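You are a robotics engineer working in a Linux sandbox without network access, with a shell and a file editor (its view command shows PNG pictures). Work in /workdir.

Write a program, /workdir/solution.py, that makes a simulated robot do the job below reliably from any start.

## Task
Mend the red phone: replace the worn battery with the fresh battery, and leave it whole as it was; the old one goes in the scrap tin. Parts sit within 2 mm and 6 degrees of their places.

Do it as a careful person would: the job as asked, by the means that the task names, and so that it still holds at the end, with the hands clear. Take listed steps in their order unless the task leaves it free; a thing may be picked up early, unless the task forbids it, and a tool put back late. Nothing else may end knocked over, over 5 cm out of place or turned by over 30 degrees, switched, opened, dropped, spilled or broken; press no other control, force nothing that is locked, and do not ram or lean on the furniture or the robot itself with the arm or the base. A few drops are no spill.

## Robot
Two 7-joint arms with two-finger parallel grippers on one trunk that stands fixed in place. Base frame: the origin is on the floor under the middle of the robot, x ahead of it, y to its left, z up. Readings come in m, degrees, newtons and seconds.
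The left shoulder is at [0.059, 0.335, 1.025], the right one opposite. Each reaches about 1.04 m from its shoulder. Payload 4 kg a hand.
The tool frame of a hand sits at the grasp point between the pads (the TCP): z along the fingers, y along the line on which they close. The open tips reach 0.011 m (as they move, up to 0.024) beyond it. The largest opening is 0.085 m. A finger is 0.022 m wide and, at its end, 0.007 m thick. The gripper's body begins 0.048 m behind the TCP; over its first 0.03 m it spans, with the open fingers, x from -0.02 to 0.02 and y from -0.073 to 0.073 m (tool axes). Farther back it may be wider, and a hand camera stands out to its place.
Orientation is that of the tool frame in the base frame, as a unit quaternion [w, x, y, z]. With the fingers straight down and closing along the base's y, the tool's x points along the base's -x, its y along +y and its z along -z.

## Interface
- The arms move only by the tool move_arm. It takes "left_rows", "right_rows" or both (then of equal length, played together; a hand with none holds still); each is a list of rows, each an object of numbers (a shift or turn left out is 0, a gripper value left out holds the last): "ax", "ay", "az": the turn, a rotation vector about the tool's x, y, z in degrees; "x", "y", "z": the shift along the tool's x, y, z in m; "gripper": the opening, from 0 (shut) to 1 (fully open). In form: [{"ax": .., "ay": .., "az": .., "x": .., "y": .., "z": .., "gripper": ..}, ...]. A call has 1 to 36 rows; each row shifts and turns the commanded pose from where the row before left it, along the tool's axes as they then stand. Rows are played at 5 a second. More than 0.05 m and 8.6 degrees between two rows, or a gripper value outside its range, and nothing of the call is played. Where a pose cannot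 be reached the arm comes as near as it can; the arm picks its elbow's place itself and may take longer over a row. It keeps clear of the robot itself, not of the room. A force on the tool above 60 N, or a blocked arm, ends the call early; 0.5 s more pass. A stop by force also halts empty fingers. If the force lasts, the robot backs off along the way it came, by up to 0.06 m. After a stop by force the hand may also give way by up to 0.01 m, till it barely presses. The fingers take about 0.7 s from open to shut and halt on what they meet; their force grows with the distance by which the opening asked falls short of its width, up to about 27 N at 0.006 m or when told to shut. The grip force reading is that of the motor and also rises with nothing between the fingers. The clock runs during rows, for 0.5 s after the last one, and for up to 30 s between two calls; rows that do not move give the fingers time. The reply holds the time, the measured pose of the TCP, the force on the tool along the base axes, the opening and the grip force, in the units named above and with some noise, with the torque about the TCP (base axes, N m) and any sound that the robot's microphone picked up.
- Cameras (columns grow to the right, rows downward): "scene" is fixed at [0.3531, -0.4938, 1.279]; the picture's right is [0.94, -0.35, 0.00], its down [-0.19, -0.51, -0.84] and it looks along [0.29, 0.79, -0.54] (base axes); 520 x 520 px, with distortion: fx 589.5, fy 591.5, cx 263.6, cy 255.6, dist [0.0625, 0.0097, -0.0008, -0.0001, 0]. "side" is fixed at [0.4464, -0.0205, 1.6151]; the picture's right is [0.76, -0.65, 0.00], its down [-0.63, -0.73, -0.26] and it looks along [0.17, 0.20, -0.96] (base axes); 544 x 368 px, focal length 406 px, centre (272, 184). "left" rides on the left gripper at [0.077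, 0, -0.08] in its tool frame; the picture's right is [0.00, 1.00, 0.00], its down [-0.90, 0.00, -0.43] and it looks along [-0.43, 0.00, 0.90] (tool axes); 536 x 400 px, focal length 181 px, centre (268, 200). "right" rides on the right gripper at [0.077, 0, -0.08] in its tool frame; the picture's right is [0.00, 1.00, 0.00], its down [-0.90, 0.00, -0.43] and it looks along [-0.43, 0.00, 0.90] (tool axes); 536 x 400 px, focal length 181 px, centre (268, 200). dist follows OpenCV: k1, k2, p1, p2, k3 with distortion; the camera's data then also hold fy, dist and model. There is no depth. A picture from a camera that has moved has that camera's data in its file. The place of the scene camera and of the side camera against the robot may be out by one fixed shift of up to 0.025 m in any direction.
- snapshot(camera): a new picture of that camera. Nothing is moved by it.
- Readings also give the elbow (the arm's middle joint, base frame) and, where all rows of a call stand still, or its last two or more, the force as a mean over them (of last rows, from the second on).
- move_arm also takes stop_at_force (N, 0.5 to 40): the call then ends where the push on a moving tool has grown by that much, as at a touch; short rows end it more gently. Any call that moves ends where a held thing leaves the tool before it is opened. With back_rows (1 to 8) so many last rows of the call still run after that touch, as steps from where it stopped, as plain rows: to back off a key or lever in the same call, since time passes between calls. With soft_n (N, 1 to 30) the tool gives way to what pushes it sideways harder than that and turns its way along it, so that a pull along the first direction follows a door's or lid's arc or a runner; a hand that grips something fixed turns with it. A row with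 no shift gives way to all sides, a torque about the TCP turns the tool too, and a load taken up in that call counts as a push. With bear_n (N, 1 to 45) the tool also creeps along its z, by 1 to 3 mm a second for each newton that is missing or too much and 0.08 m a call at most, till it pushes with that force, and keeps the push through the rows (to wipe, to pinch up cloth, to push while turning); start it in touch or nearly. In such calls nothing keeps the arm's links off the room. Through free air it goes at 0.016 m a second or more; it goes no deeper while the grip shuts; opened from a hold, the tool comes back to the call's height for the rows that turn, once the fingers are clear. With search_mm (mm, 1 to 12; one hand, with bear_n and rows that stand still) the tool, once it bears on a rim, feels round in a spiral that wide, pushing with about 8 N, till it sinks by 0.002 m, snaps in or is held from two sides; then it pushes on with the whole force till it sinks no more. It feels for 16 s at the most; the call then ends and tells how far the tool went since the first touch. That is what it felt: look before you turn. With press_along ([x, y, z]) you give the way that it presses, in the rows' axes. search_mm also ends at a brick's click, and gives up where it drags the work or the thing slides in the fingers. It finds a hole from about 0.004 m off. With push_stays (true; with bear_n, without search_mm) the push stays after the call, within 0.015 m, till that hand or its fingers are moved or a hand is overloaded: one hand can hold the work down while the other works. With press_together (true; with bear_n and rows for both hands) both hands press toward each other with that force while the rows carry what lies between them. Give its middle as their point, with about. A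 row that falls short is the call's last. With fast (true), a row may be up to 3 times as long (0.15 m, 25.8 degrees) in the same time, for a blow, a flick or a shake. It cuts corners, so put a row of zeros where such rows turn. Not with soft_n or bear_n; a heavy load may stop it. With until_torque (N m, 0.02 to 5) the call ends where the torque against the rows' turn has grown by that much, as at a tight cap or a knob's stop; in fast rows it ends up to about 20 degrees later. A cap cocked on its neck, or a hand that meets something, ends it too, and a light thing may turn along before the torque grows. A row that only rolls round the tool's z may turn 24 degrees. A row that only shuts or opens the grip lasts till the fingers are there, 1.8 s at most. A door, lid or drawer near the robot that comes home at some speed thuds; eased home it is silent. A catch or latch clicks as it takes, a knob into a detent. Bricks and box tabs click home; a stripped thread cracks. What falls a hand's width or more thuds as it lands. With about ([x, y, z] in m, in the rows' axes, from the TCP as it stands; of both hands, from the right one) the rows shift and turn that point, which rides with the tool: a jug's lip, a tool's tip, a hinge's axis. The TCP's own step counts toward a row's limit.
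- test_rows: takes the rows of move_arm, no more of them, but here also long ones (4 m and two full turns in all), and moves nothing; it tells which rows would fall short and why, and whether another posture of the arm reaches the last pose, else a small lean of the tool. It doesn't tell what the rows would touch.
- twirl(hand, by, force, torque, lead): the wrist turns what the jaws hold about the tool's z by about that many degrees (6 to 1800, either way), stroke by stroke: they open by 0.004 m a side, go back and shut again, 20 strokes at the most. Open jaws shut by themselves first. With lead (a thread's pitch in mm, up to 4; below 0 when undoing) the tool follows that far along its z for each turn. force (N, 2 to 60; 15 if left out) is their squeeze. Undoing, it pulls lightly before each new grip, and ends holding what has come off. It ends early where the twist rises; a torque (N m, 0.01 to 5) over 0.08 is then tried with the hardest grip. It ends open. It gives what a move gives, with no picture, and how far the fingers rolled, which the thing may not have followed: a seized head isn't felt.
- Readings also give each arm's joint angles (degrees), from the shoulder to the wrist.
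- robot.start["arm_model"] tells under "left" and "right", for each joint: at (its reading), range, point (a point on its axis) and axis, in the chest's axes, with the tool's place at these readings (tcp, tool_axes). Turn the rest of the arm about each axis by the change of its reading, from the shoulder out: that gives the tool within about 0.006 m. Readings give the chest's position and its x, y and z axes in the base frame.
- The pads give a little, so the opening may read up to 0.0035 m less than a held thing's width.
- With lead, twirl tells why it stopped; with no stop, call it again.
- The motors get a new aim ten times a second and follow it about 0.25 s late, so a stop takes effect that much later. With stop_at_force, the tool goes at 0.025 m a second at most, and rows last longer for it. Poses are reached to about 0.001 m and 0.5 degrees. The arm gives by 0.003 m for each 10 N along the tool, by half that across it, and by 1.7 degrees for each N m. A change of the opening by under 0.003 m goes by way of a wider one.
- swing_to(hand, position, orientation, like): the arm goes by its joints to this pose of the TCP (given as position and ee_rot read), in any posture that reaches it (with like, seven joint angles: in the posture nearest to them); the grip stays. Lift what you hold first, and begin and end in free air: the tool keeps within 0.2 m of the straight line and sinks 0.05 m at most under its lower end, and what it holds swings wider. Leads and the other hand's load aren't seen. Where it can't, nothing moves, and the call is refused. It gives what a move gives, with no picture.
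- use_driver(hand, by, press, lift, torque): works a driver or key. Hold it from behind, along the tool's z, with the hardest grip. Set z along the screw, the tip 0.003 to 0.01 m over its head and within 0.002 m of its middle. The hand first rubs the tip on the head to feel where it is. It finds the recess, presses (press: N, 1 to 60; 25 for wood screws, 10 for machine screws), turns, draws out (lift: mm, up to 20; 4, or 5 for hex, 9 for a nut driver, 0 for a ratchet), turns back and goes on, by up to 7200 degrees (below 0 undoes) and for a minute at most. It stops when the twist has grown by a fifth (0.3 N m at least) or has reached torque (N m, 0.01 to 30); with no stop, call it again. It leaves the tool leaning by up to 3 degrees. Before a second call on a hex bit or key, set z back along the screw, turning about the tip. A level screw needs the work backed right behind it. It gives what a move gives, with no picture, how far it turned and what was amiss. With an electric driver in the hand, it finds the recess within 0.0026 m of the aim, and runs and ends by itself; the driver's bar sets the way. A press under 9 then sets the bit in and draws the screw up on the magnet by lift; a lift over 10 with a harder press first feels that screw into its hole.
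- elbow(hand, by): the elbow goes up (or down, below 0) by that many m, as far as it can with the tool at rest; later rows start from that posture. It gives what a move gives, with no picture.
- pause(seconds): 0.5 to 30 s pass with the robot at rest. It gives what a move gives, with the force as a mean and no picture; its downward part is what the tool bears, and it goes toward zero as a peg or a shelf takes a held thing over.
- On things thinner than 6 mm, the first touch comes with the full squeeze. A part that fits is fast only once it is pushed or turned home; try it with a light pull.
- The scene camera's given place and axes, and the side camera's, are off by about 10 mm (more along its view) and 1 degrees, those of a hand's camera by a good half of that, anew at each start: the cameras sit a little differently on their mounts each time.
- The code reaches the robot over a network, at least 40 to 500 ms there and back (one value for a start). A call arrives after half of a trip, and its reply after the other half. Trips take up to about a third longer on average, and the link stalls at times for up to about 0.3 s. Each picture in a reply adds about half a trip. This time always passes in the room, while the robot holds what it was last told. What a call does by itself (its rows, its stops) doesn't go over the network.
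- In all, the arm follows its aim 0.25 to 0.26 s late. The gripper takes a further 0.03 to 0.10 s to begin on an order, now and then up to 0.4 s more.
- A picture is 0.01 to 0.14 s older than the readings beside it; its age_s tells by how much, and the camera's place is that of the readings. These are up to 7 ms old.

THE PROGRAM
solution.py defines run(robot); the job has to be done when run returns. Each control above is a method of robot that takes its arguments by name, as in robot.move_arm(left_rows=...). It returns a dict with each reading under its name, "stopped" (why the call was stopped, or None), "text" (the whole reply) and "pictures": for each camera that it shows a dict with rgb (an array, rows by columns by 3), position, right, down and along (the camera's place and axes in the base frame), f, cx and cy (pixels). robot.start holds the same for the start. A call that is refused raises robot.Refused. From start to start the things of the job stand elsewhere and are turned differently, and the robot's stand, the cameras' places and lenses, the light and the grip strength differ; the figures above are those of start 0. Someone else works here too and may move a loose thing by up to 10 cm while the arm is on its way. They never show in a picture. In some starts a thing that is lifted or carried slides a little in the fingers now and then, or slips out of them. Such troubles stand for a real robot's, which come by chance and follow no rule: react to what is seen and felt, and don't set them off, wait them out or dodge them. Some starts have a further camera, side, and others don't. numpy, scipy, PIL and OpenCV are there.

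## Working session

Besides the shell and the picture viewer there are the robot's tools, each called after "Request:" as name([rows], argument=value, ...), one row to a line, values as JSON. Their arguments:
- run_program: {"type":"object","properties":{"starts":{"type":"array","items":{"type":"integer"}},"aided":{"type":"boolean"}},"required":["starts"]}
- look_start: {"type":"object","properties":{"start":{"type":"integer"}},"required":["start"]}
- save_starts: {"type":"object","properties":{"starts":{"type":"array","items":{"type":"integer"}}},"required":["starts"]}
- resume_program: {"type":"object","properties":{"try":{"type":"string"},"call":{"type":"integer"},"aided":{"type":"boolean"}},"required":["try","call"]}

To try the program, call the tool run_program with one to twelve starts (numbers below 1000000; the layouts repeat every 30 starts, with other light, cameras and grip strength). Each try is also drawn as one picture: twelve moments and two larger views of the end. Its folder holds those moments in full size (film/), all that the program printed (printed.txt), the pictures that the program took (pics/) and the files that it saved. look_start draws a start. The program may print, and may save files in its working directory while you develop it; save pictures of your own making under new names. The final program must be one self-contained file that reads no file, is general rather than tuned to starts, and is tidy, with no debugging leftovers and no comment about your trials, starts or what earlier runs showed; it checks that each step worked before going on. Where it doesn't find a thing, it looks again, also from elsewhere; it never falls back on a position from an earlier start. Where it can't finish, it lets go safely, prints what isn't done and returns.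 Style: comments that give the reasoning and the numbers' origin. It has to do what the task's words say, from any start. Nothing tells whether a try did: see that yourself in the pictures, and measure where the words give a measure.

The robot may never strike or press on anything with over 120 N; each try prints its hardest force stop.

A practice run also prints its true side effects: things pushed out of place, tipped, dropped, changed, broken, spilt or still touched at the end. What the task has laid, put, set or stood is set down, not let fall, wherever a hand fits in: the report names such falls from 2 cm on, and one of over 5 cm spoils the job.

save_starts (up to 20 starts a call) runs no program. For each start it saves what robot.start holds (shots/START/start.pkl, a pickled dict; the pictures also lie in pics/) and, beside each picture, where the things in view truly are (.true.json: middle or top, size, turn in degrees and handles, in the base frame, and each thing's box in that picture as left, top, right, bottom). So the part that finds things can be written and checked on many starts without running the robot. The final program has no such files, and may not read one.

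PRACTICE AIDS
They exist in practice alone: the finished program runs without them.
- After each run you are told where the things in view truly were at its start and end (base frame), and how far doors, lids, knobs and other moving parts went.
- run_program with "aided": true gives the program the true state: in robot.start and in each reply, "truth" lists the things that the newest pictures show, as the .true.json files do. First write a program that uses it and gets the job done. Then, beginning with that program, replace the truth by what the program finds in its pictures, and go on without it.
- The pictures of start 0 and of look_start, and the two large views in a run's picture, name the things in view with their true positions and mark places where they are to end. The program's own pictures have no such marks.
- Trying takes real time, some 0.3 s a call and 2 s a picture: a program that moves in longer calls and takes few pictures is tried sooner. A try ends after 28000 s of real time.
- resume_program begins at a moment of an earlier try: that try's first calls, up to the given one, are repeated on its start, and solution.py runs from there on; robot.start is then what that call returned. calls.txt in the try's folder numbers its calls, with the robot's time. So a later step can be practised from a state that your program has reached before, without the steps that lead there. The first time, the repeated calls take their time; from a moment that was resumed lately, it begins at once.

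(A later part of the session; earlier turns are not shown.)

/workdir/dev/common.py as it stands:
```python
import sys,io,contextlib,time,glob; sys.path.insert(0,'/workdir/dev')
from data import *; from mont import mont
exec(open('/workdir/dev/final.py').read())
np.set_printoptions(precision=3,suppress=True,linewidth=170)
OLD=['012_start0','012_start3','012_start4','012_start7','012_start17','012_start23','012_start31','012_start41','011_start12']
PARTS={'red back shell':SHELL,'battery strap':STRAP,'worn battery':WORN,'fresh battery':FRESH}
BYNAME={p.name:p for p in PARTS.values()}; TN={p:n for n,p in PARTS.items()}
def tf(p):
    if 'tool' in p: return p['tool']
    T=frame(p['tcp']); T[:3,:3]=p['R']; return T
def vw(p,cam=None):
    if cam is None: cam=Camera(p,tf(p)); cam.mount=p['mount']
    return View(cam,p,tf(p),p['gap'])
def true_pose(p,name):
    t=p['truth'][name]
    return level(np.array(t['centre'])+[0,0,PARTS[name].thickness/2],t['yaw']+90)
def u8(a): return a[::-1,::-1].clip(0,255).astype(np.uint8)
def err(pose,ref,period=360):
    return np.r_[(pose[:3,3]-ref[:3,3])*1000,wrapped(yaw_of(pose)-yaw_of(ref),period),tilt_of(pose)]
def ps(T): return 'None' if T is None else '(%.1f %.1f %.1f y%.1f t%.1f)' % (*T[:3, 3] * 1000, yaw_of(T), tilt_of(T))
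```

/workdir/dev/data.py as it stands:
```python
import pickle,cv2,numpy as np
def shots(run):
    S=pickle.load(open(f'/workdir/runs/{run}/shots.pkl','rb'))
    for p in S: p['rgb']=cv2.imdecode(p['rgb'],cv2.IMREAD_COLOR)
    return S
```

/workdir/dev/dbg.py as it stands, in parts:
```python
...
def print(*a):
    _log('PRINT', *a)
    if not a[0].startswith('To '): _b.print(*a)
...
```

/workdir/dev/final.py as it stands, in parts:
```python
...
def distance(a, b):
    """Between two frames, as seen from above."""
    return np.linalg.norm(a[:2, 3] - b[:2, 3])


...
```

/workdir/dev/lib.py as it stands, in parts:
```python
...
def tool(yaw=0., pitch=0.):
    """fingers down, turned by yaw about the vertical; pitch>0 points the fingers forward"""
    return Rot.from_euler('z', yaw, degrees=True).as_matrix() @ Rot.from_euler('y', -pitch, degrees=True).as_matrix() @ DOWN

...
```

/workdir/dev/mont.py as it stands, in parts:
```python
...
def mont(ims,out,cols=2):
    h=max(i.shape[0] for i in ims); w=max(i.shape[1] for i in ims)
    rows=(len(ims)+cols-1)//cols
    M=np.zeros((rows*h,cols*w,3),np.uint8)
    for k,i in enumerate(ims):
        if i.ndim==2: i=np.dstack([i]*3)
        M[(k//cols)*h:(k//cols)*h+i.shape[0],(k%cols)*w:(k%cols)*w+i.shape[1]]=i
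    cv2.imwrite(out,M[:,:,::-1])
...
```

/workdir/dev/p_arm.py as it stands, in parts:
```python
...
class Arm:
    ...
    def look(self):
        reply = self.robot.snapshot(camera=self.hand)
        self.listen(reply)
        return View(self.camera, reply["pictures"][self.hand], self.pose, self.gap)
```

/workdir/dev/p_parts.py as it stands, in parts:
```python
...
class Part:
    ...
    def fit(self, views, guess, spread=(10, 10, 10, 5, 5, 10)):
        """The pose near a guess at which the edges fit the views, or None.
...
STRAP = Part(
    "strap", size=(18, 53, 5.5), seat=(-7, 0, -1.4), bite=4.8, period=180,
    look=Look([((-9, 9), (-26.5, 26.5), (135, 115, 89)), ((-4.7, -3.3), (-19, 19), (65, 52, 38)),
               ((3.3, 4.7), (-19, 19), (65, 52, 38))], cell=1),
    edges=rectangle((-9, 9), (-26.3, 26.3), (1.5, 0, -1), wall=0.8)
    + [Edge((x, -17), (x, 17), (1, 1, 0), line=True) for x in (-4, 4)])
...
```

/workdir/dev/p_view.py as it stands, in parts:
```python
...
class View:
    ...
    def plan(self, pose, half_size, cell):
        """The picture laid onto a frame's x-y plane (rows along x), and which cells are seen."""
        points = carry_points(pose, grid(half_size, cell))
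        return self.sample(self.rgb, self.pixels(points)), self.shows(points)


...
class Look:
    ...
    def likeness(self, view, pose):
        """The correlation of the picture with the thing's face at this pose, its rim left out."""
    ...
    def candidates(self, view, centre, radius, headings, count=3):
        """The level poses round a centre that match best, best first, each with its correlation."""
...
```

Request:
run_program(starts=[14,15,16,18,19,20], aided=true)

```text
start 14: the program ran to its end; ended at 602 s after 365 calls; force stops 0; side effects: none; picture: runs/018_start14/film.png
truly, at the start (base frame, m): red phone body middle [0.678, 0.15, 0.765], turned -90.0 degrees; fresh battery middle [0.665, 0.042, 0.754], turned -88.0 degrees; red back shell middle [0.678, 0.15, 0.768], turned -90.0 degrees; tin top [0.615, 0.275, 0.744], turned -94.0 degrees; scrap tin middle [0.615, 0.275, 0.755], turned -94.0 degrees; new screen middle [0.585, -0.064, 0.753], turned -90.0 degrees; door lever middle [0.339, 0.622, 1.021], turned to -0.0 degrees (shut 0.0, open 40.0); blue phone middle [0.585, -0.156, 0.756], turned -90.0 degrees; press parts mat middle [0.662, -0.11, 0.746], turned -90.0 degrees; battery mat middle [0.665, 0.042, 0.746], turned -88.0 degrees; red phone leaflet middle [0.861, 0.235, 0.885], turned -87.0 degrees
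truly, at the end (base frame, m): red phone body middle [0.678, 0.15, 0.765], turned -90.0 degrees; fresh battery middle [0.671, 0.15, 0.766], turned -90.0 degrees; battery strap middle [0.671, 0.15, 0.767], turned -90.0 degrees; red back shell middle [0.606, 0.078, 0.751], turned -91.0 degrees; worn battery middle [0.614, 0.274, 0.746], turned -90.0 degrees; tin top [0.615, 0.275, 0.744], turned -94.0 degrees; scrap tin middle [0.615, 0.275, 0.755], turned -94.0 degrees; battery mat middle [0.665, 0.042, 0.746], turned -88.0 degrees; red phone leaflet middle [0.861, 0.235, 0.885], turned -87.0 degrees; new screen middle [0.585, -0.064, 0.753], turned -90.0 degrees; pressure plate middle [0.739, -0.064, 0.756], turned -90.0 degrees; press parts mat middle [0.662, -0.11, 0.746], turned -90.0 degrees; blue phone middle [0.585, -0.156, 0.756], turned -90.0 degrees; washer mat middle [0.673, -0.473, 0.746], turned -90.0 degrees; yellow rubber pad middle [0.739, -0.156, 0.754], turned -90.0 degrees
truly, parts that move: door lever turns from 0 (shut) to 40 (open) degrees: -0 at the start, -0 to -0 on the way, -0 at the end
Stopped: 12 goes failed. Not done: put on the back shell.

start 15: the program ran to its end; ended at 409 s after 199 calls; force stops 0; side effects: none; picture: runs/018_start15/film.png
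truly, at the start (base frame, m): red phone body middle [0.678, 0.1, 0.765], turned -90.0 degrees; fresh battery middle [0.617, -0.001, 0.754], turned -88.0 degrees; red back shell middle [0.678, 0.1, 0.768], turned -90.0 degrees; tin top [0.708, 0.253, 0.744], turned -110.0 degrees; new screen middle [0.585, -0.114, 0.753], turned -90.0 degrees; door lever middle [0.339, 0.572, 1.021], turned to -0.0 degrees (shut 0.0, open 40.0); blue phone middle [0.585, -0.206, 0.756], turned -90.0 degrees; press parts mat middle [0.662, -0.16, 0.746], turned -90.0 degrees; battery mat middle [0.617, -0.001, 0.746], turned -88.0 degrees; pressure plate middle [0.739, -0.114, 0.756], turned -90.0 degrees; yellow rubber pad middle [0.739, -0.206, 0.754], turned -90.0 degrees; scrap tin middle [0.708, 0.253, 0.755], turned -110.0 degrees; red phone leaflet middle [0.873, 0.169, 0.885], turned -92.0 degrees; screen press leaflet middle [0.882, -0.345, 0.885], turned -90.0 degrees
truly, at the end (base frame, m): red phone body middle [0.678, 0.1, 0.765], turned -90.0 degrees; fresh battery middle [0.671, 0.1, 0.766], turned -90.0 degrees; red back shell middle [0.678, 0.1, 0.768], turned -90.0 degrees; worn battery middle [0.7, 0.234, 0.746], turned -99.0 degrees; tin top [0.708, 0.253, 0.744], turned -110.0 degrees; battery mat middle [0.617, -0.001, 0.746], turned -88.0 degrees; scrap tin middle [0.708, 0.253, 0.755], turned -110.0 degrees; red phone leaflet middle [0.873, 0.169, 0.885], turned -92.0 degrees; new screen middle [0.585, -0.114, 0.753], turned -90.0 degrees; blue phone middle [0.585, -0.206, 0.756], turned -90.0 degrees; pressure plate middle [0.739, -0.114, 0.756], turned -90.0 degrees; press parts mat middle [0.662, -0.16, 0.746], turned -90.0 degrees; yellow rubber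 pad middle [0.739, -0.206, 0.754], turned -90.0 degrees
truly, parts that move: door lever turns from 0 (shut) to 40 (open) degrees: -0 at the start, -0 to -0 on the way, -0 at the end
The phone is mended.

start 16: the program ran to its end; ended at 575 s after 295 calls; force stops 0; side effects: none; picture: runs/018_start16/film.png
truly, at the start (base frame, m): red phone body middle [0.678, 0.1, 0.765], turned -90.0 degrees; fresh battery middle [0.626, -0.009, 0.754], turned -85.0 degrees; red back shell middle [0.678, 0.1, 0.768], turned -90.0 degrees; tin top [0.619, 0.215, 0.744], turned -73.0 degrees; new screen middle [0.585, -0.114, 0.753], turned -90.0 degrees; blue phone middle [0.585, -0.206, 0.756], turned -90.0 degrees; door lever middle [0.339, 0.572, 1.021], turned to -0.0 degrees (shut 0.0, open 40.0); press parts mat middle [0.662, -0.16, 0.746], turned -90.0 degrees; battery mat middle [0.626, -0.009, 0.746], turned -85.0 degrees; scrap tin middle [0.619, 0.215, 0.755], turned -73.0 degrees; pressure plate middle [0.739, -0.114, 0.756], turned -90.0 degrees; yellow rubber pad middle [0.739, -0.206, 0.754], turned -90.0 degrees; red phone leaflet middle [0.861, 0.199, 0.885], turned -93.0 degrees; screen press leaflet middle [0.882, -0.345, 0.885], turned -90.0 degrees
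truly, at the end (base frame, m): red phone body middle [0.678, 0.1, 0.765], turned -90.0 degrees; fresh battery middle [0.671, 0.1, 0.766], turned -90.0 degrees; red back shell middle [0.678, 0.1, 0.768], turned -90.0 degrees; worn battery middle [0.617, 0.216, 0.746], turned -90.0 degrees; tin top [0.619, 0.215, 0.744], turned -73.0 degrees; scrap tin middle [0.619, 0.215, 0.755], turned -73.0 degrees; battery mat middle [0.626, -0.009, 0.746], turned -85.0 degrees; red phone leaflet middle [0.861, 0.199, 0.885], turned -93.0 degrees; new screen middle [0.585, -0.114, 0.753], turned -90.0 degrees; blue phone middle [0.585, -0.206, 0.756], turned -90.0 degrees; pressure plate middle [0.739, -0.114, 0.756], turned -90.0 degrees; press parts mat middle [0.662, -0.16, 0.746], turned -90.0 degrees; yellow rubber pad middle [0.739, -0.206, 0.754], turned -90.0 degrees
truly, parts that move: door lever turns from 0 (shut) to 40 (open) degrees: -0 at the start, -0 to -0 on the way, -0 at the end
The phone is mended.

start 18: the program ran to its end; ended at 207 s after 103 calls; force stops 0; side effects: none; picture: runs/018_start18/film.png
truly, at the start (base frame, m): red phone body middle [0.678, 0.1, 0.765], turned -90.0 degrees; fresh battery middle [0.617, 0.007, 0.754], turned -96.0 degrees; red back shell middle [0.678, 0.1, 0.768], turned -90.0 degrees; tin top [0.695, 0.243, 0.744], turned -112.0 degrees; new screen middle [0.585, -0.114, 0.753], turned -90.0 degrees; blue phone middle [0.585, -0.206, 0.756], turned -90.0 degrees; door lever middle [0.339, 0.572, 1.021], turned to -0.0 degrees (shut 0.0, open 40.0); scrap tin middle [0.695, 0.243, 0.755], turned -112.0 degrees; press parts mat middle [0.662, -0.16, 0.746], turned -90.0 degrees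; battery mat middle [0.617, 0.007, 0.746], turned -96.0 degrees; pressure plate middle [0.739, -0.114, 0.756], turned -90.0 degrees; yellow rubber pad middle [0.739, -0.206, 0.754], turned -90.0 degrees; red phone leaflet middle [0.87, 0.189, 0.885], turned -89.0 degrees; screen press leaflet middle [0.882, -0.345, 0.885], turned -90.0 degrees
truly, at the end (base frame, m): red phone body middle [0.678, 0.1, 0.765], turned -90.0 degrees; fresh battery middle [0.617, 0.007, 0.754], turned -96.0 degrees; battery strap middle [0.656, 0.161, 0.743], turned -5.0 degrees; red back shell middle [0.538, 0.122, 0.744], turned -5.0 degrees; worn battery middle [0.671, 0.1, 0.766], turned -90.0 degrees; tin top [0.695, 0.243, 0.744], turned -112.0 degrees; battery mat middle [0.617, 0.007, 0.746], turned -96.0 degrees; scrap tin middle [0.695, 0.243, 0.755], turned -112.0 degrees; red phone leaflet middle [0.87, 0.189, 0.885], turned -89.0 degrees; new screen middle [0.585, -0.114, 0.753], turned -90.0 degrees; blue phone middle [0.585, -0.206, 0.756], turned -90.0 degrees; pressure plate middle [0.739, -0.114, 0.756], turned -90.0 degrees; press parts mat middle [0.662, -0.16, 0.746], turned -90.0 degrees; yellow rubber pad middle [0.739, -0.206, 0.754], turned -90.0 degrees
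truly, parts that move: door lever turns from 0 (shut) to 40 (open) degrees: -0 at the start, -0 to -0 on the way, -0 at the end
Stopped: the strap is not to be seen. Not done: take off the strap; put the worn battery in the scrap tin; put in the fresh battery; put on the strap; put on the back shell.

start 19: the program ran to its end; ended at 535 s after 322 calls; force stops 0; side effects: none; picture: runs/018_start19/film.png
truly, at the start (base frame, m): red phone body middle [0.678, 0.1, 0.765], turned -90.0 degrees; fresh battery middle [0.642, 0.002, 0.754], turned -100.0 degrees; red back shell middle [0.678, 0.1, 0.768], turned -90.0 degrees; tin top [0.649, 0.259, 0.744], turned -71.0 degrees; scrap tin middle [0.649, 0.259, 0.755], turned -71.0 degrees; new screen middle [0.585, -0.114, 0.753], turned -90.0 degrees; door lever middle [0.339, 0.572, 1.021], turned to -0.0 degrees (shut 0.0, open 40.0); blue phone middle [0.585, -0.206, 0.756], turned -90.0 degrees; battery mat middle [0.642, 0.002, 0.746], turned -100.0 degrees; press parts mat middle [0.662, -0.16, 0.746], turned -90.0 degrees; pressure plate middle [0.739, -0.114, 0.756], turned -90.0 degrees; red phone leaflet middle [0.878, 0.215, 0.885], turned -89.0 degrees; yellow rubber pad middle [0.739, -0.206, 0.754], turned -90.0 degrees
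truly, at the end (base frame, m): red phone body middle [0.678, 0.1, 0.765], turned -90.0 degrees; fresh battery middle [0.671, 0.1, 0.766], turned -90.0 degrees; red back shell middle [0.678, 0.1, 0.768], turned -90.0 degrees; worn battery middle [0.647, 0.256, 0.746], turned -90.0 degrees; tin top [0.649, 0.259, 0.744], turned -71.0 degrees; scrap tin middle [0.649, 0.259, 0.755], turned -71.0 degrees; battery mat middle [0.642, 0.002, 0.746], turned -100.0 degrees; new screen middle [0.585, -0.114, 0.753], turned -90.0 degrees; red phone leaflet middle [0.878, 0.215, 0.885], turned -89.0 degrees; blue phone middle [0.585, -0.206, 0.756], turned -90.0 degrees; pressure plate middle [0.739, -0.114, 0.756], turned -90.0 degrees; press parts mat middle [0.662, -0.16, 0.746], turned -90.0 degrees; yellow rubber pad middle [0.739, -0.206, 0.754], turned -90.0 degrees
truly, parts that move: door lever turns from 0 (shut) to 40 (open) degrees: -0 at the start, -0 to -0 on the way, -0 at the end
The phone is mended.

start 20: the program ran to its end; ended at 339 s after 174 calls; force stops 0; side effects: none; picture: runs/018_start20/film.png
truly, at the start (base frame, m): red phone body middle [0.678, 0.05, 0.765], turned -90.0 degrees; fresh battery middle [0.695, -0.043, 0.754], turned -85.0 degrees; red back shell middle [0.678, 0.05, 0.768], turned -90.0 degrees; tin top [0.707, 0.199, 0.744], turned -76.0 degrees; door lever middle [0.339, 0.522, 1.021], turned to -0.0 degrees (shut 0.0, open 40.0); new screen middle [0.585, -0.164, 0.753], turned -90.0 degrees; blue phone middle [0.585, -0.256, 0.756], turned -90.0 degrees; scrap tin middle [0.707, 0.199, 0.755], turned -76.0 degrees; press parts mat middle [0.662, -0.21, 0.746], turned -90.0 degrees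; red phone leaflet middle [0.878, 0.212, 0.885], turned -91.0 degrees; battery mat middle [0.695, -0.043, 0.746], turned -85.0 degrees; pressure plate middle [0.739, -0.164, 0.756], turned -90.0 degrees
truly, at the end (base frame, m): red phone body middle [0.678, 0.05, 0.765], turned -90.0 degrees; fresh battery middle [0.671, 0.05, 0.766], turned -90.0 degrees; battery strap middle [0.607, -0.007, 0.743], turned -15.0 degrees; red back shell middle [0.565, 0.139, 0.744], turned -90.0 degrees; worn battery middle [0.701, 0.181, 0.746], turned -94.0 degrees; tin top [0.707, 0.199, 0.744], turned -76.0 degrees; scrap tin middle [0.707, 0.199, 0.755], turned -76.0 degrees; battery mat middle [0.695, -0.043, 0.746], turned -85.0 degrees; new screen middle [0.585, -0.164, 0.753], turned -90.0 degrees; red phone leaflet middle [0.878, 0.212, 0.885], turned -91.0 degrees; blue phone middle [0.585, -0.256, 0.756], turned -90.0 degrees; pressure plate middle [0.739, -0.164, 0.756], turned -90.0 degrees; press parts mat middle [0.662, -0.21, 0.746], turned -90.0 degrees; yellow rubber pad middle [0.739, -0.256, 0.754], turned -90.0 degrees
truly, parts that move: door lever turns from 0 (shut) to 40 (open) degrees: -0 at the start, -0 to -0 on the way, -0 at the end
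Stopped: the strap is not to be seen. Not done: put on the strap; put on the back shell.
```

```bash
cd /workdir; for s in 14 15 16 18 19 20; do echo "== $s"; grep -h -E "DROP|PRINT|elbow \[" runs/018_start$s/log.txt | cut -c1-150 | uniq -f2 | head -24; done
```

```text
== 14
   3.9 #1 elbow [0.1957, 0.4501, 1.4046]
   7.4 #2 elbow [0.2566, 0.3045, 1.3964]
   9.6 #3 elbow [0.2123, 0.2663, 1.4169]
  77.2 #41 DROP back shell at [0.5924, 0.1422, 0.8028] [([0.604, 0.131, 0.764], -63.0, 17)]
  82.0 #42 PRINT To take off the back shell: the back shell slipped from the fingers.
 107.5 #57 PRINT To take off the back shell: no room on the bench for the back shell.
 316.4 #182 DROP strap at [0.6701, 0.1489, 0.7997] [([0.613, 0.149, 0.77], -94.0, 27)]
 320.2 #183 PRINT To put on the strap: the strap slipped from the fingers.
 399.0 #230 PRINT To put on the back shell: the fingers missed the back shell.
 424.9 #245 DROP back shell at [0.6412, 0.113, 0.8025] [([0.606, 0.078, 0.751], -91.0, 8)]
 428.8 #246 PRINT To put on the back shell: the back shell slipped from the fingers.
 449.9 #259 PRINT To put on the back shell: the fingers find no room beside the back shell.
 530.9 #310 PRINT To put on the back shell: the fingers missed the back shell.
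 548.0 #321 PRINT To put on the back shell: the fingers find no room beside the back shell.
 598.0 #353 PRINT Stopped: 12 goes failed. Not done: put on the back shell.
== 15
   3.0 #1 elbow [0.2458, 0.2034, 1.3814]
  19.8 #2 elbow [0.2562, 0.3043, 1.3979]
  22.2 #3 elbow [0.2104, 0.2668, 1.412]
 147.1 #63 DROP strap at [0.6469, 0.1721, 0.8004] [([0.647, 0.167, 0.743], -7.0, 0)]
 153.8 #64 PRINT To take off the strap: the strap slipped from the fingers.
 215.1 #93 DROP worn battery at [0.706, 0.2507, 0.8024] [([0.7, 0.234, 0.746], -99.0, 0)]
 220.6 #94 PRINT To put the worn battery in the scrap tin: the worn battery slipped from the fingers.
 404.3 #191 PRINT The phone is mended.
== 16
   2.9 #1 elbow [0.2914, 0.2038, 1.3503]
  19.2 #2 elbow [0.2549, 0.3027, 1.3955]
  21.6 #3 elbow [0.2114, 0.2664, 1.4098]
  95.4 #39 DROP back shell at [0.6293, 0.0898, 0.8007] [([0.65, 0.088, 0.77], -71.0, 8)]
 100.0 #40 PRINT To take off the back shell: the back shell slipped from the fingers.
 139.2 #59 DROP back shell at [0.6486, 0.0853, 0.8079] [([0.648, 0.085, 0.77], -71.0, 8)]
 142.9 #60 PRINT To take off the back shell: the back shell slipped from the fingers.
 177.0 #77 DROP back shell at [0.5294, 0.1039, 0.8007] [([0.537, 0.077, 0.744], 1.0, 0)]
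 183.0 #78 PRINT To take off the back shell: the back shell slipped from the fingers.
 238.8 #105 DROP strap at [0.6279, 0.1282, 0.8048] [([0.669, 0.101, 0.768], -90.0, 0)]
 242.9 #106 PRINT To take off the strap: the strap slipped from the fingers.
 478.1 #229 DROP back shell at [0.5373, 0.0759, 0.768] [([0.538, 0.077, 0.744], 1.0, 0)]
 482.2 #230 PRINT To put on the back shell: the back shell does not come up.
 509.2 #244 DROP back shell at [0.618, 0.0894, 0.7998] [([0.596, 0.08, 0.762], -32.0, 21)]
 514.4 #245 PRINT To put on the back shell: the back shell slipped from the fingers.
 570.9 #275 PRINT The phone is mended.
== 18
   3.0 #1 elbow [0.2421, 0.451, 1.3827]
   5.7 #2 elbow [0.256, 0.3018, 1.3955]
   7.9 #3 elbow [0.2096, 0.2671, 1.4156]
  73.0 #39 DROP back shell at [0.5302, 0.1233, 0.7994] [([0.538, 0.122, 0.744], -5.0, 0)]
  78.5 #40 PRINT To take off the back shell: the back shell slipped from the fingers.
 127.5 #67 DROP strap at [0.6378, 0.1523, 0.8021] [([0.656, 0.161, 0.743], -5.0, 180)]
 132.1 #68 PRINT To take off the strap: the strap slipped from the fingers.
 200.5 #95 PRINT Stopped: the strap is not to be seen. Not done: take off the strap; put the worn battery in the scrap tin; put in the fresh battery; 
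== 19
   3.6 #1 elbow [0.2404, 0.4478, 1.3873]
   7.0 #2 elbow [0.2567, 0.3013, 1.3957]
   9.3 #3 elbow [0.2094, 0.265, 1.4147]
 278.4 #159 PRINT To put on the back shell: the back shell has moved.
 298.4 #170 PRINT To put on the back shell: the fingers missed the back shell.
 324.2 #185 DROP back shell at [0.5757, 0.1518, 0.8012] [([0.554, 0.134, 0.744], -4.0, 0)]
 327.4 #186 PRINT To put on the back shell: the back shell slipped from the fingers.
 361.0 #207 PRINT To put on the back shell: the fingers missed the back shell.
 380.2 #218 PRINT To put on the back shell: the fingers find no room beside the back shell.
 421.4 #242 DROP back shell at [0.7044, 0.0995, 0.8017] [([0.658, 0.102, 0.773], -78.0, 1)]
 426.5 #243 PRINT To put on the back shell: the back shell slipped from the fingers.
 447.6 #256 DROP back shell at [0.6509, 0.0999, 0.8014] [([0.668, 0.103, 0.773], -84.0, 2)]
 451.1 #257 PRINT To put on the back shell: the back shell slipped from the fingers.
 532.0 #311 PRINT The phone is mended.
== 20
   2.6 #1 elbow [0.2284, 0.386, 1.4075]
   5.3 #2 elbow [0.2559, 0.3033, 1.3924]
   7.5 #3 elbow [0.2104, 0.2676, 1.4124]
 164.3 #87 DROP worn battery at [0.7048, 0.1977, 0.8016] [([0.701, 0.181, 0.746], -94.0, 0)]
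 168.9 #88 PRINT To put the worn battery in the scrap tin: the worn battery slipped from the fingers.
 266.4 #142 DROP strap at [0.616, 0.0016, 0.7996] [([0.607, -0.007, 0.743], -15.0, 0)]
 270.6 #143 PRINT To put on the strap: the strap slipped from the fingers.
 332.8 #166 PRINT Stopped: the strap is not to be seen. Not done: put on the strap; put on the back shell.
```

```bash
cd /workdir; cut -c1-160 runs/018_start14/log.txt | awk '/put_on back/{f=1} f' | head -42; echo; cut -c1-160 runs/018_start19/log.txt | awk '/put_on back/{f=1} f' | head -32;  cat > dev/s1.py <<'E'
from common import *
ims=[]
for run,ns in (('018_start14',(250,)),('018_start19',(156,)),('018_start20',(145,)),('018_start18',(74,))):
  S=shots(run)
  for n in ns:
    p=min(S,key=lambda p:abs(p['n']-n))
    print(p['n'],p['tag'],ps(p['tool']))
    ims.append(cv2.resize(u8(p['rgb']),None,fx=1.6,fy=1.6,interpolation=cv2.INTER_CUBIC))
mont(ims,'/tmp/a.png',2)
E
python3 dev/s1.py
```

```text
 383.3 #221 == put_on back shell (0,) elbow max 0.4501
 389.7 #225 locate (545.8 24.9 747.7 y-0.4 t4.7)true(546 24 747.8 y0 t0)
 399.0 #230 set_gap 52.2 at (547.2 26.3 764.9 y-0.4 t5.0) tips 744.2 F [-0.5, 1.8, 5.8]
 399.0 #230 PRINT To put on the back shell: the fingers missed the back shell.
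 401.0 #231 set_gap 59.6 at (547.5 26.3 764.7 y-0.4 t5.2) tips 745.6 F [0.2, -0.3, -0.7]
 403.0 #232 == put_on back shell (1,) elbow max 0.4501
 410.9 #237 locate (547.2 20.6 747.4 y-0.6 t3.7)true(547 20 747.8 y-1 t0)
 420.6 #242 set_gap 57.8 at (547.6 21.7 761.5 y-1.0 t3.8) tips 742.0 F [0.2, 0.2, 3.0]
 424.9 #245 measure_grip (547.5 21.3 789.5 y-1.2 t0.0) true(548 21 789.8 y-1 t0) hand [ 0.3 -0.1 14.8]
 424.9 #245 DROP back shell at [0.6412, 0.113, 0.8025] [([0.606, 0.078, 0.751], -91.0, 8)]
 428.8 #246       move_arm [''] [0.6412, 0.113, 0.8025] [0.5, -0.8, 0.6] 0.0506
 428.8 #246 PRINT To put on the back shell: the back shell slipped from the fingers.
 430.4 #247 set_gap 66.4 at (641.2 113.0 802.5 y-0.2 t3.8) tips 785.1 F [0.4, -0.7, -0.9]
 430.4 #247 == put_on back shell (2,) elbow max 0.4501
 436.9 #251 search (605.3 79.1 753.9 y-0.7 t7.9)true(606 78 754.8 y-1 t8)
 444.5 #255 locate (605.3 78.8 753.4 y-0.8 t8.5)true(606 78 754.8 y-1 t8)
 448.6 #257       move_arm ['stopped in row 7 '] [0.6303, 0.0801, 0.7856] [-0.6, 0.2, 1.7] 0.0667
 449.9 #259       move_arm ['stopped in row 3 '] [0.6302, 0.0801, 0.7856] [-0.7, 0.1, 2.4] 0.0667
 449.9 #259 PRINT To put on the back shell: the fingers find no room beside the back shell.
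 451.5 #260 set_gap 75.7 at (630.7 80.4 785.5 y-0.9 t8.2) tips 771.0 F [0.1, 0.6, -0.7]
 452.9 #261 == put_on back shell (3,) elbow max 0.4501
 459.4 #265 locate (605.4 78.7 753.3 y-0.9 t8.2)true(606 78 754.8 y-1 t8)
 466.2 #269       move_arm ['stopped in row 7 '] [0.5791, 0.0807, 0.77] [0.1, -0.7, 1.5] 0.0662
 466.2 #269 PRINT To put on the back shell: the fingers find no room beside the back shell.
 467.8 #270 set_gap 74.6 at (579.1 80.7 770.1 y-0.8 t8.3) tips 755.2 F [0.6, 0.1, 0.2]
 469.6 #271 == put_on back shell (4,) elbow max 0.4501
 476.1 #275 locate (605.3 78.6 753.5 y-0.8 t8.4)true(606 78 754.8 y-1 t8)
 480.5 #277       move_arm ['stopped in row 7 '] [0.6046, 0.0798, 0.7855] [-0.3, -0.6, 1.1] 0.0664
 482.0 #279       move_arm ['stopped in row 4 '] [0.6047, 0.08, 0.7855] [-0.2, -0.5, 0.7] 0.0664
 482.0 #279 PRINT To put on the back shell: the fingers find no room beside the back shell.
 483.5 #280 set_gap 74.7 at (604.8 80.0 785.5 y-0.8 t8.4) tips 770.6 F [0.0, -0.6, -0.5]
 484.9 #281 == put_on back shell (5,) elbow max 0.4501
 491.5 #285 locate (605.2 78.7 753.6 y-0.9 t8.4)true(606 78 754.8 y-1 t8)
 495.5 #287       move_arm ['stopped in row 7 '] [0.6049, 0.0807, 0.7853] [-0.9, -0.1, 1.0] 0.0664
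 496.9 #289       move_arm ['stopped in row 4 '] [0.6048, 0.0806, 0.7853] [-0.7, 0.5, 0.4] 0.0664
 496.9 #289 PRINT To put on the back shell: the fingers find no room beside the back shell.
 498.5 #290 set_gap 74.5 at (604.9 80.7 785.4 y-0.8 t8.4) tips 770.5 F [0.7, 0.5, 0.5]
 499.8 #291 == put_on back shell (6,) elbow max 0.4501
 506.4 #295 locate (605.2 78.7 753.6 y-0.8 t8.4)true(606 78 754.8 y-1 t8)
 510.6 #297       move_arm ['stopped in row 7 '] [0.6317, 0.0806, 0.7856] [-0.3, -0.1, 1.6] 0.0667
 512.1 #299       move_arm ['stopped in row 4 '] [0.6314, 0.0804, 0.7856] [-0.9, 0.7, 1.1] 0.0667
 512.1 #299 PRINT To put on the back shell: the fingers find no room beside the back shell.

 268.0 #152 == put_on back shell (0,) elbow max 0.4478
 273.9 #156 locate (530.3 99.7 747.0 y89.9 t0.0)true(530 100 747.8 y90 t0)
 278.4 #159 PRINT To put on the back shell: the back shell has moved.
 280.1 #160 set_gap 73.9 at (530.3 100.0 772.3 y89.7 t0.2) tips 757.2 F [0.6, -0.5, 0.2]
 281.8 #161 == put_on back shell (1,) elbow max 0.4478
 288.2 #165 locate (547.8 136.9 747.1 y90.1 t0.0)true(548 137 747.8 y90 t0)
 295.2 #169       move_arm ['stopped in row 9 '] [0.5489, 0.1365, 0.7632] [-0.8, -0.7, 0.4] 0.066
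 298.4 #170 set_gap 49.2 at (549.5 136.0 768.1 y90.4 t0.4) tips 746.9 F [-1.8, 0.3, 8.9]
 298.4 #170 PRINT To put on the back shell: the fingers missed the back shell.
 300.8 #171 set_gap 56.5 at (549.4 136.1 768.5 y90.4 t0.2) tips 748.7 F [0.3, 0.2, -0.1]
 302.8 #172 == put_on back shell (2,) elbow max 0.4478
 310.8 #177 locate (550.2 136.6 747.0 y90.2 t0.0)true(550 136 747.8 y90 t0)
 319.8 #182 set_gap 57.9 at (550.0 162.7 761.1 y90.4 t0.5) tips 741.6 F [-0.4, -0.7, -0.2]
 324.2 #185 measure_grip (550.1 136.0 787.4 y90.3 t0.0) true(550 136 787.8 y90 t0) hand [26.6  0.3 13.9]
 324.2 #185 DROP back shell at [0.5757, 0.1518, 0.8012] [([0.554, 0.134, 0.744], -4.0, 0)]
 327.4 #186       move_arm [''] [0.5757, 0.1518, 0.8012] [-0.8, 1.1, 0.0] 0.0503
 327.4 #186 PRINT To put on the back shell: the back shell slipped from the fingers.
 329.1 #187 set_gap 66.0 at (575.7 151.8 801.2 y75.2 t0.4) tips 783.7 F [1.5, -0.1, 0.1]
 329.1 #187 == put_on back shell (3,) elbow max 0.4478
 335.5 #191 locate (554.2 133.9 747.5 y86.5 t0.0)true(554 134 747.8 y86 t0)
 361.0 #207 set_gap 49.4 at (553.8 107.3 768.0 y86.8 t0.2) tips 746.8 F [-0.4, -0.4, 11.5]
 361.0 #207 PRINT To put on the back shell: the fingers missed the back shell.
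 363.4 #208 set_gap 57.0 at (553.4 107.6 768.4 y86.8 t0.2) tips 748.7 F [0.1, 0.5, 0.4]
 365.4 #209 == put_on back shell (4,) elbow max 0.4478
 373.3 #214 locate (555.6 134.3 747.1 y87.6 t0.0)true(556 134 747.8 y87 t0)
 380.2 #218       move_arm ['stopped in row 7 '] [0.5558, 0.1341, 0.7655] [-0.8, 0.4, 0.6] 0.0665
 380.2 #218 PRINT To put on the back shell: the fingers find no room beside the back shell.
 381.8 #219 set_gap 74.2 at (553.5 134.4 764.2 y87.4 t0.3) tips 749.2 F [-3.1, 0.6, 0.9]
 383.7 #220 == put_on back shell (5,) elbow max 0.4478
 390.3 #224 locate (555.5 134.3 747.1 y87.6 t0.0)true(556 134 747.8 y87 t0)
 397.2 #228       move_arm ['stopped in row 8 '] [0.5566, 0.1343, 0.7652] [-0.2, -0.1, 1.2] 0.0663
 397.2 #228 PRINT To put on the back shell: the fingers find no room beside the back shell.
249 put_on/locate/look_over/look_from (640.9 112.6 837.2 y59.7 t0.3)
156 put_on/locate/look_over/look_from (531.5 99.9 800.3 y89.8 t0.2)
146 put_on/locate/look_over/look_from (617.0 2.8 834.6 y-0.2 t0.3)
73 lay_aside/survey/look_from (570.1 42.0 930.6 y-0.1 t20.1)
```

View /tmp/a.png

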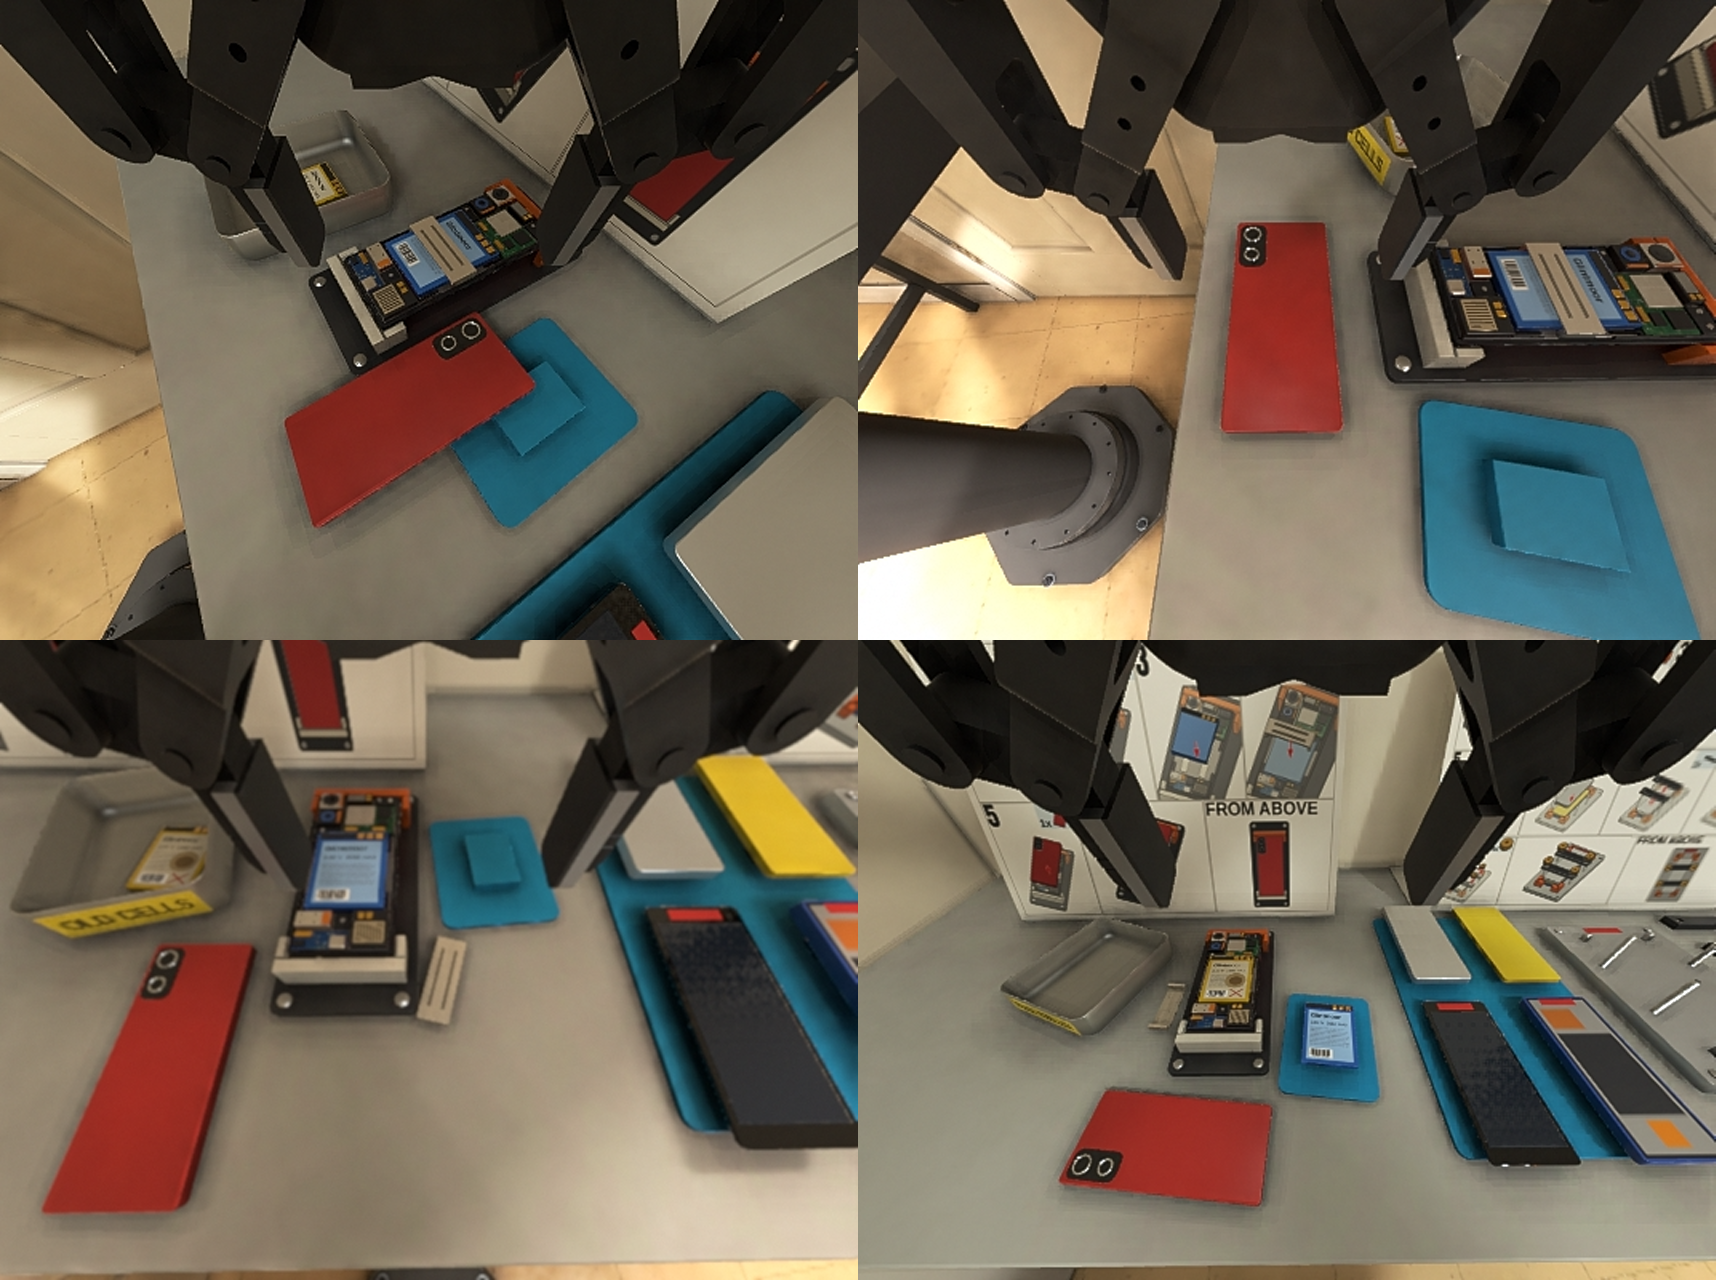

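```bash
cd /workdir; cat > dev/s2.py <<'E'
from common import *
S=shots('018_start20')
for p in S:
    if p['n']<144 or 'battery strap' not in p['truth']: continue
    v=vw(p); T=true_pose(p,'battery strap'); T[2,3]-=0.0006
    f=STRAP.fit([v],T)
    c=STRAP.look.candidates(v,np.r_[v.tool[:2,3],p['bench']+.02],.16,np.arange(-90,91,6))
    print(p['n'],p['tag'][7:25],'lik true %.2f'%STRAP.look.likeness(v,T),ps(f),f is not None and '%.2f'%STRAP.look.likeness(v,f),[('%.2f'%s,int(distance(q,T)*1000)) for s,q in c])
ims=[]
for n in (146,148):
    p=[p for p in S if p['n']==n][0]; v=vw(p); T=true_pose(p,'battery strap')
    ims.append(cv2.resize(u8(v.plan(T,(.02,.04),.0002)[0]),None,fx=1.5,fy=1.5))
S=shots('018_start18')
for p in S[-14:]:
    if 'battery strap' in p['truth'] and len(ims)<8:
        v=vw(p); T=true_pose(p,'battery strap'); T[2,3]=.741
        ims.append(cv2.resize(u8(v.plan(T,(.02,.04),.0002)[0]),None,fx=1.5,fy=1.5))
mont(ims,'/tmp/a.png',2)
E
python3 dev/s2.py
```

```text
146 locate/look_over/l lik true 0.84 (605.7 -6.4 747.8 y75.1 t0.8) 0.88 [('0.39', 145), ('0.38', 126), ('0.36', 119)]
148 locate/search/look lik true 0.76 (605.7 -6.3 749.0 y75.0 t1.3) 0.87 [('0.34', 160), ('0.29', 78), ('0.29', 9)]
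150 locate/search/look lik true 0.73 (606.9 -7.4 747.5 y75.1 t1.6) 0.80 [('0.34', 11), ('0.32', 162), ('0.31', 128)]
152 locate/search/look lik true 0.75 (606.3 -8.0 748.3 y75.5 t1.4) 0.85 [('0.32', 14), ('0.30', 22), ('0.28', 234)]
154 locate/search/look lik true 0.69 (605.3 -4.1 749.4 y76.0 t2.4) 0.85 [('0.33', 227), ('0.30', 15), ('0.29', 230)]
156 locate/search/look lik true 0.76 (603.8 -6.6 750.4 y74.3 t3.5) 0.46 [('0.34', 215), ('0.32', 216), ('0.30', 207)]
158 locate/search/look lik true 0.21 (601.1 -12.3 754.8 y71.9 t4.7) 0.24 [('0.33', 236), ('0.30', 47), ('0.30', 191)]
160 locate/search/look lik true 0.87 (603.7 -4.9 747.7 y75.3 t1.3) 0.85 [('0.37', 313), ('0.32', 312), ('0.32', 310)]
162 locate/search/look lik true 0.66 (606.4 -7.6 747.0 y75.6 t1.6) 0.75 [('0.31', 16), ('0.29', 33), ('0.29', 151)]
164 locate/search/look lik true 0.89 (606.2 -6.7 747.3 y75.2 t1.7) 0.91 [('0.38', 205), ('0.35', 219), ('0.34', 78)]
166 locate/search/look lik true 0.86 (605.1 -7.4 747.0 y75.0 t0.5) 0.86 [('0.33', 180), ('0.28', 40), ('0.28', 16)]
168 w/look_from lik true 0.67 (604.2 -3.8 751.9 y75.7 t2.4) 0.64 [('0.33', 99), ('0.32', 9), ('0.31', 263)]
```

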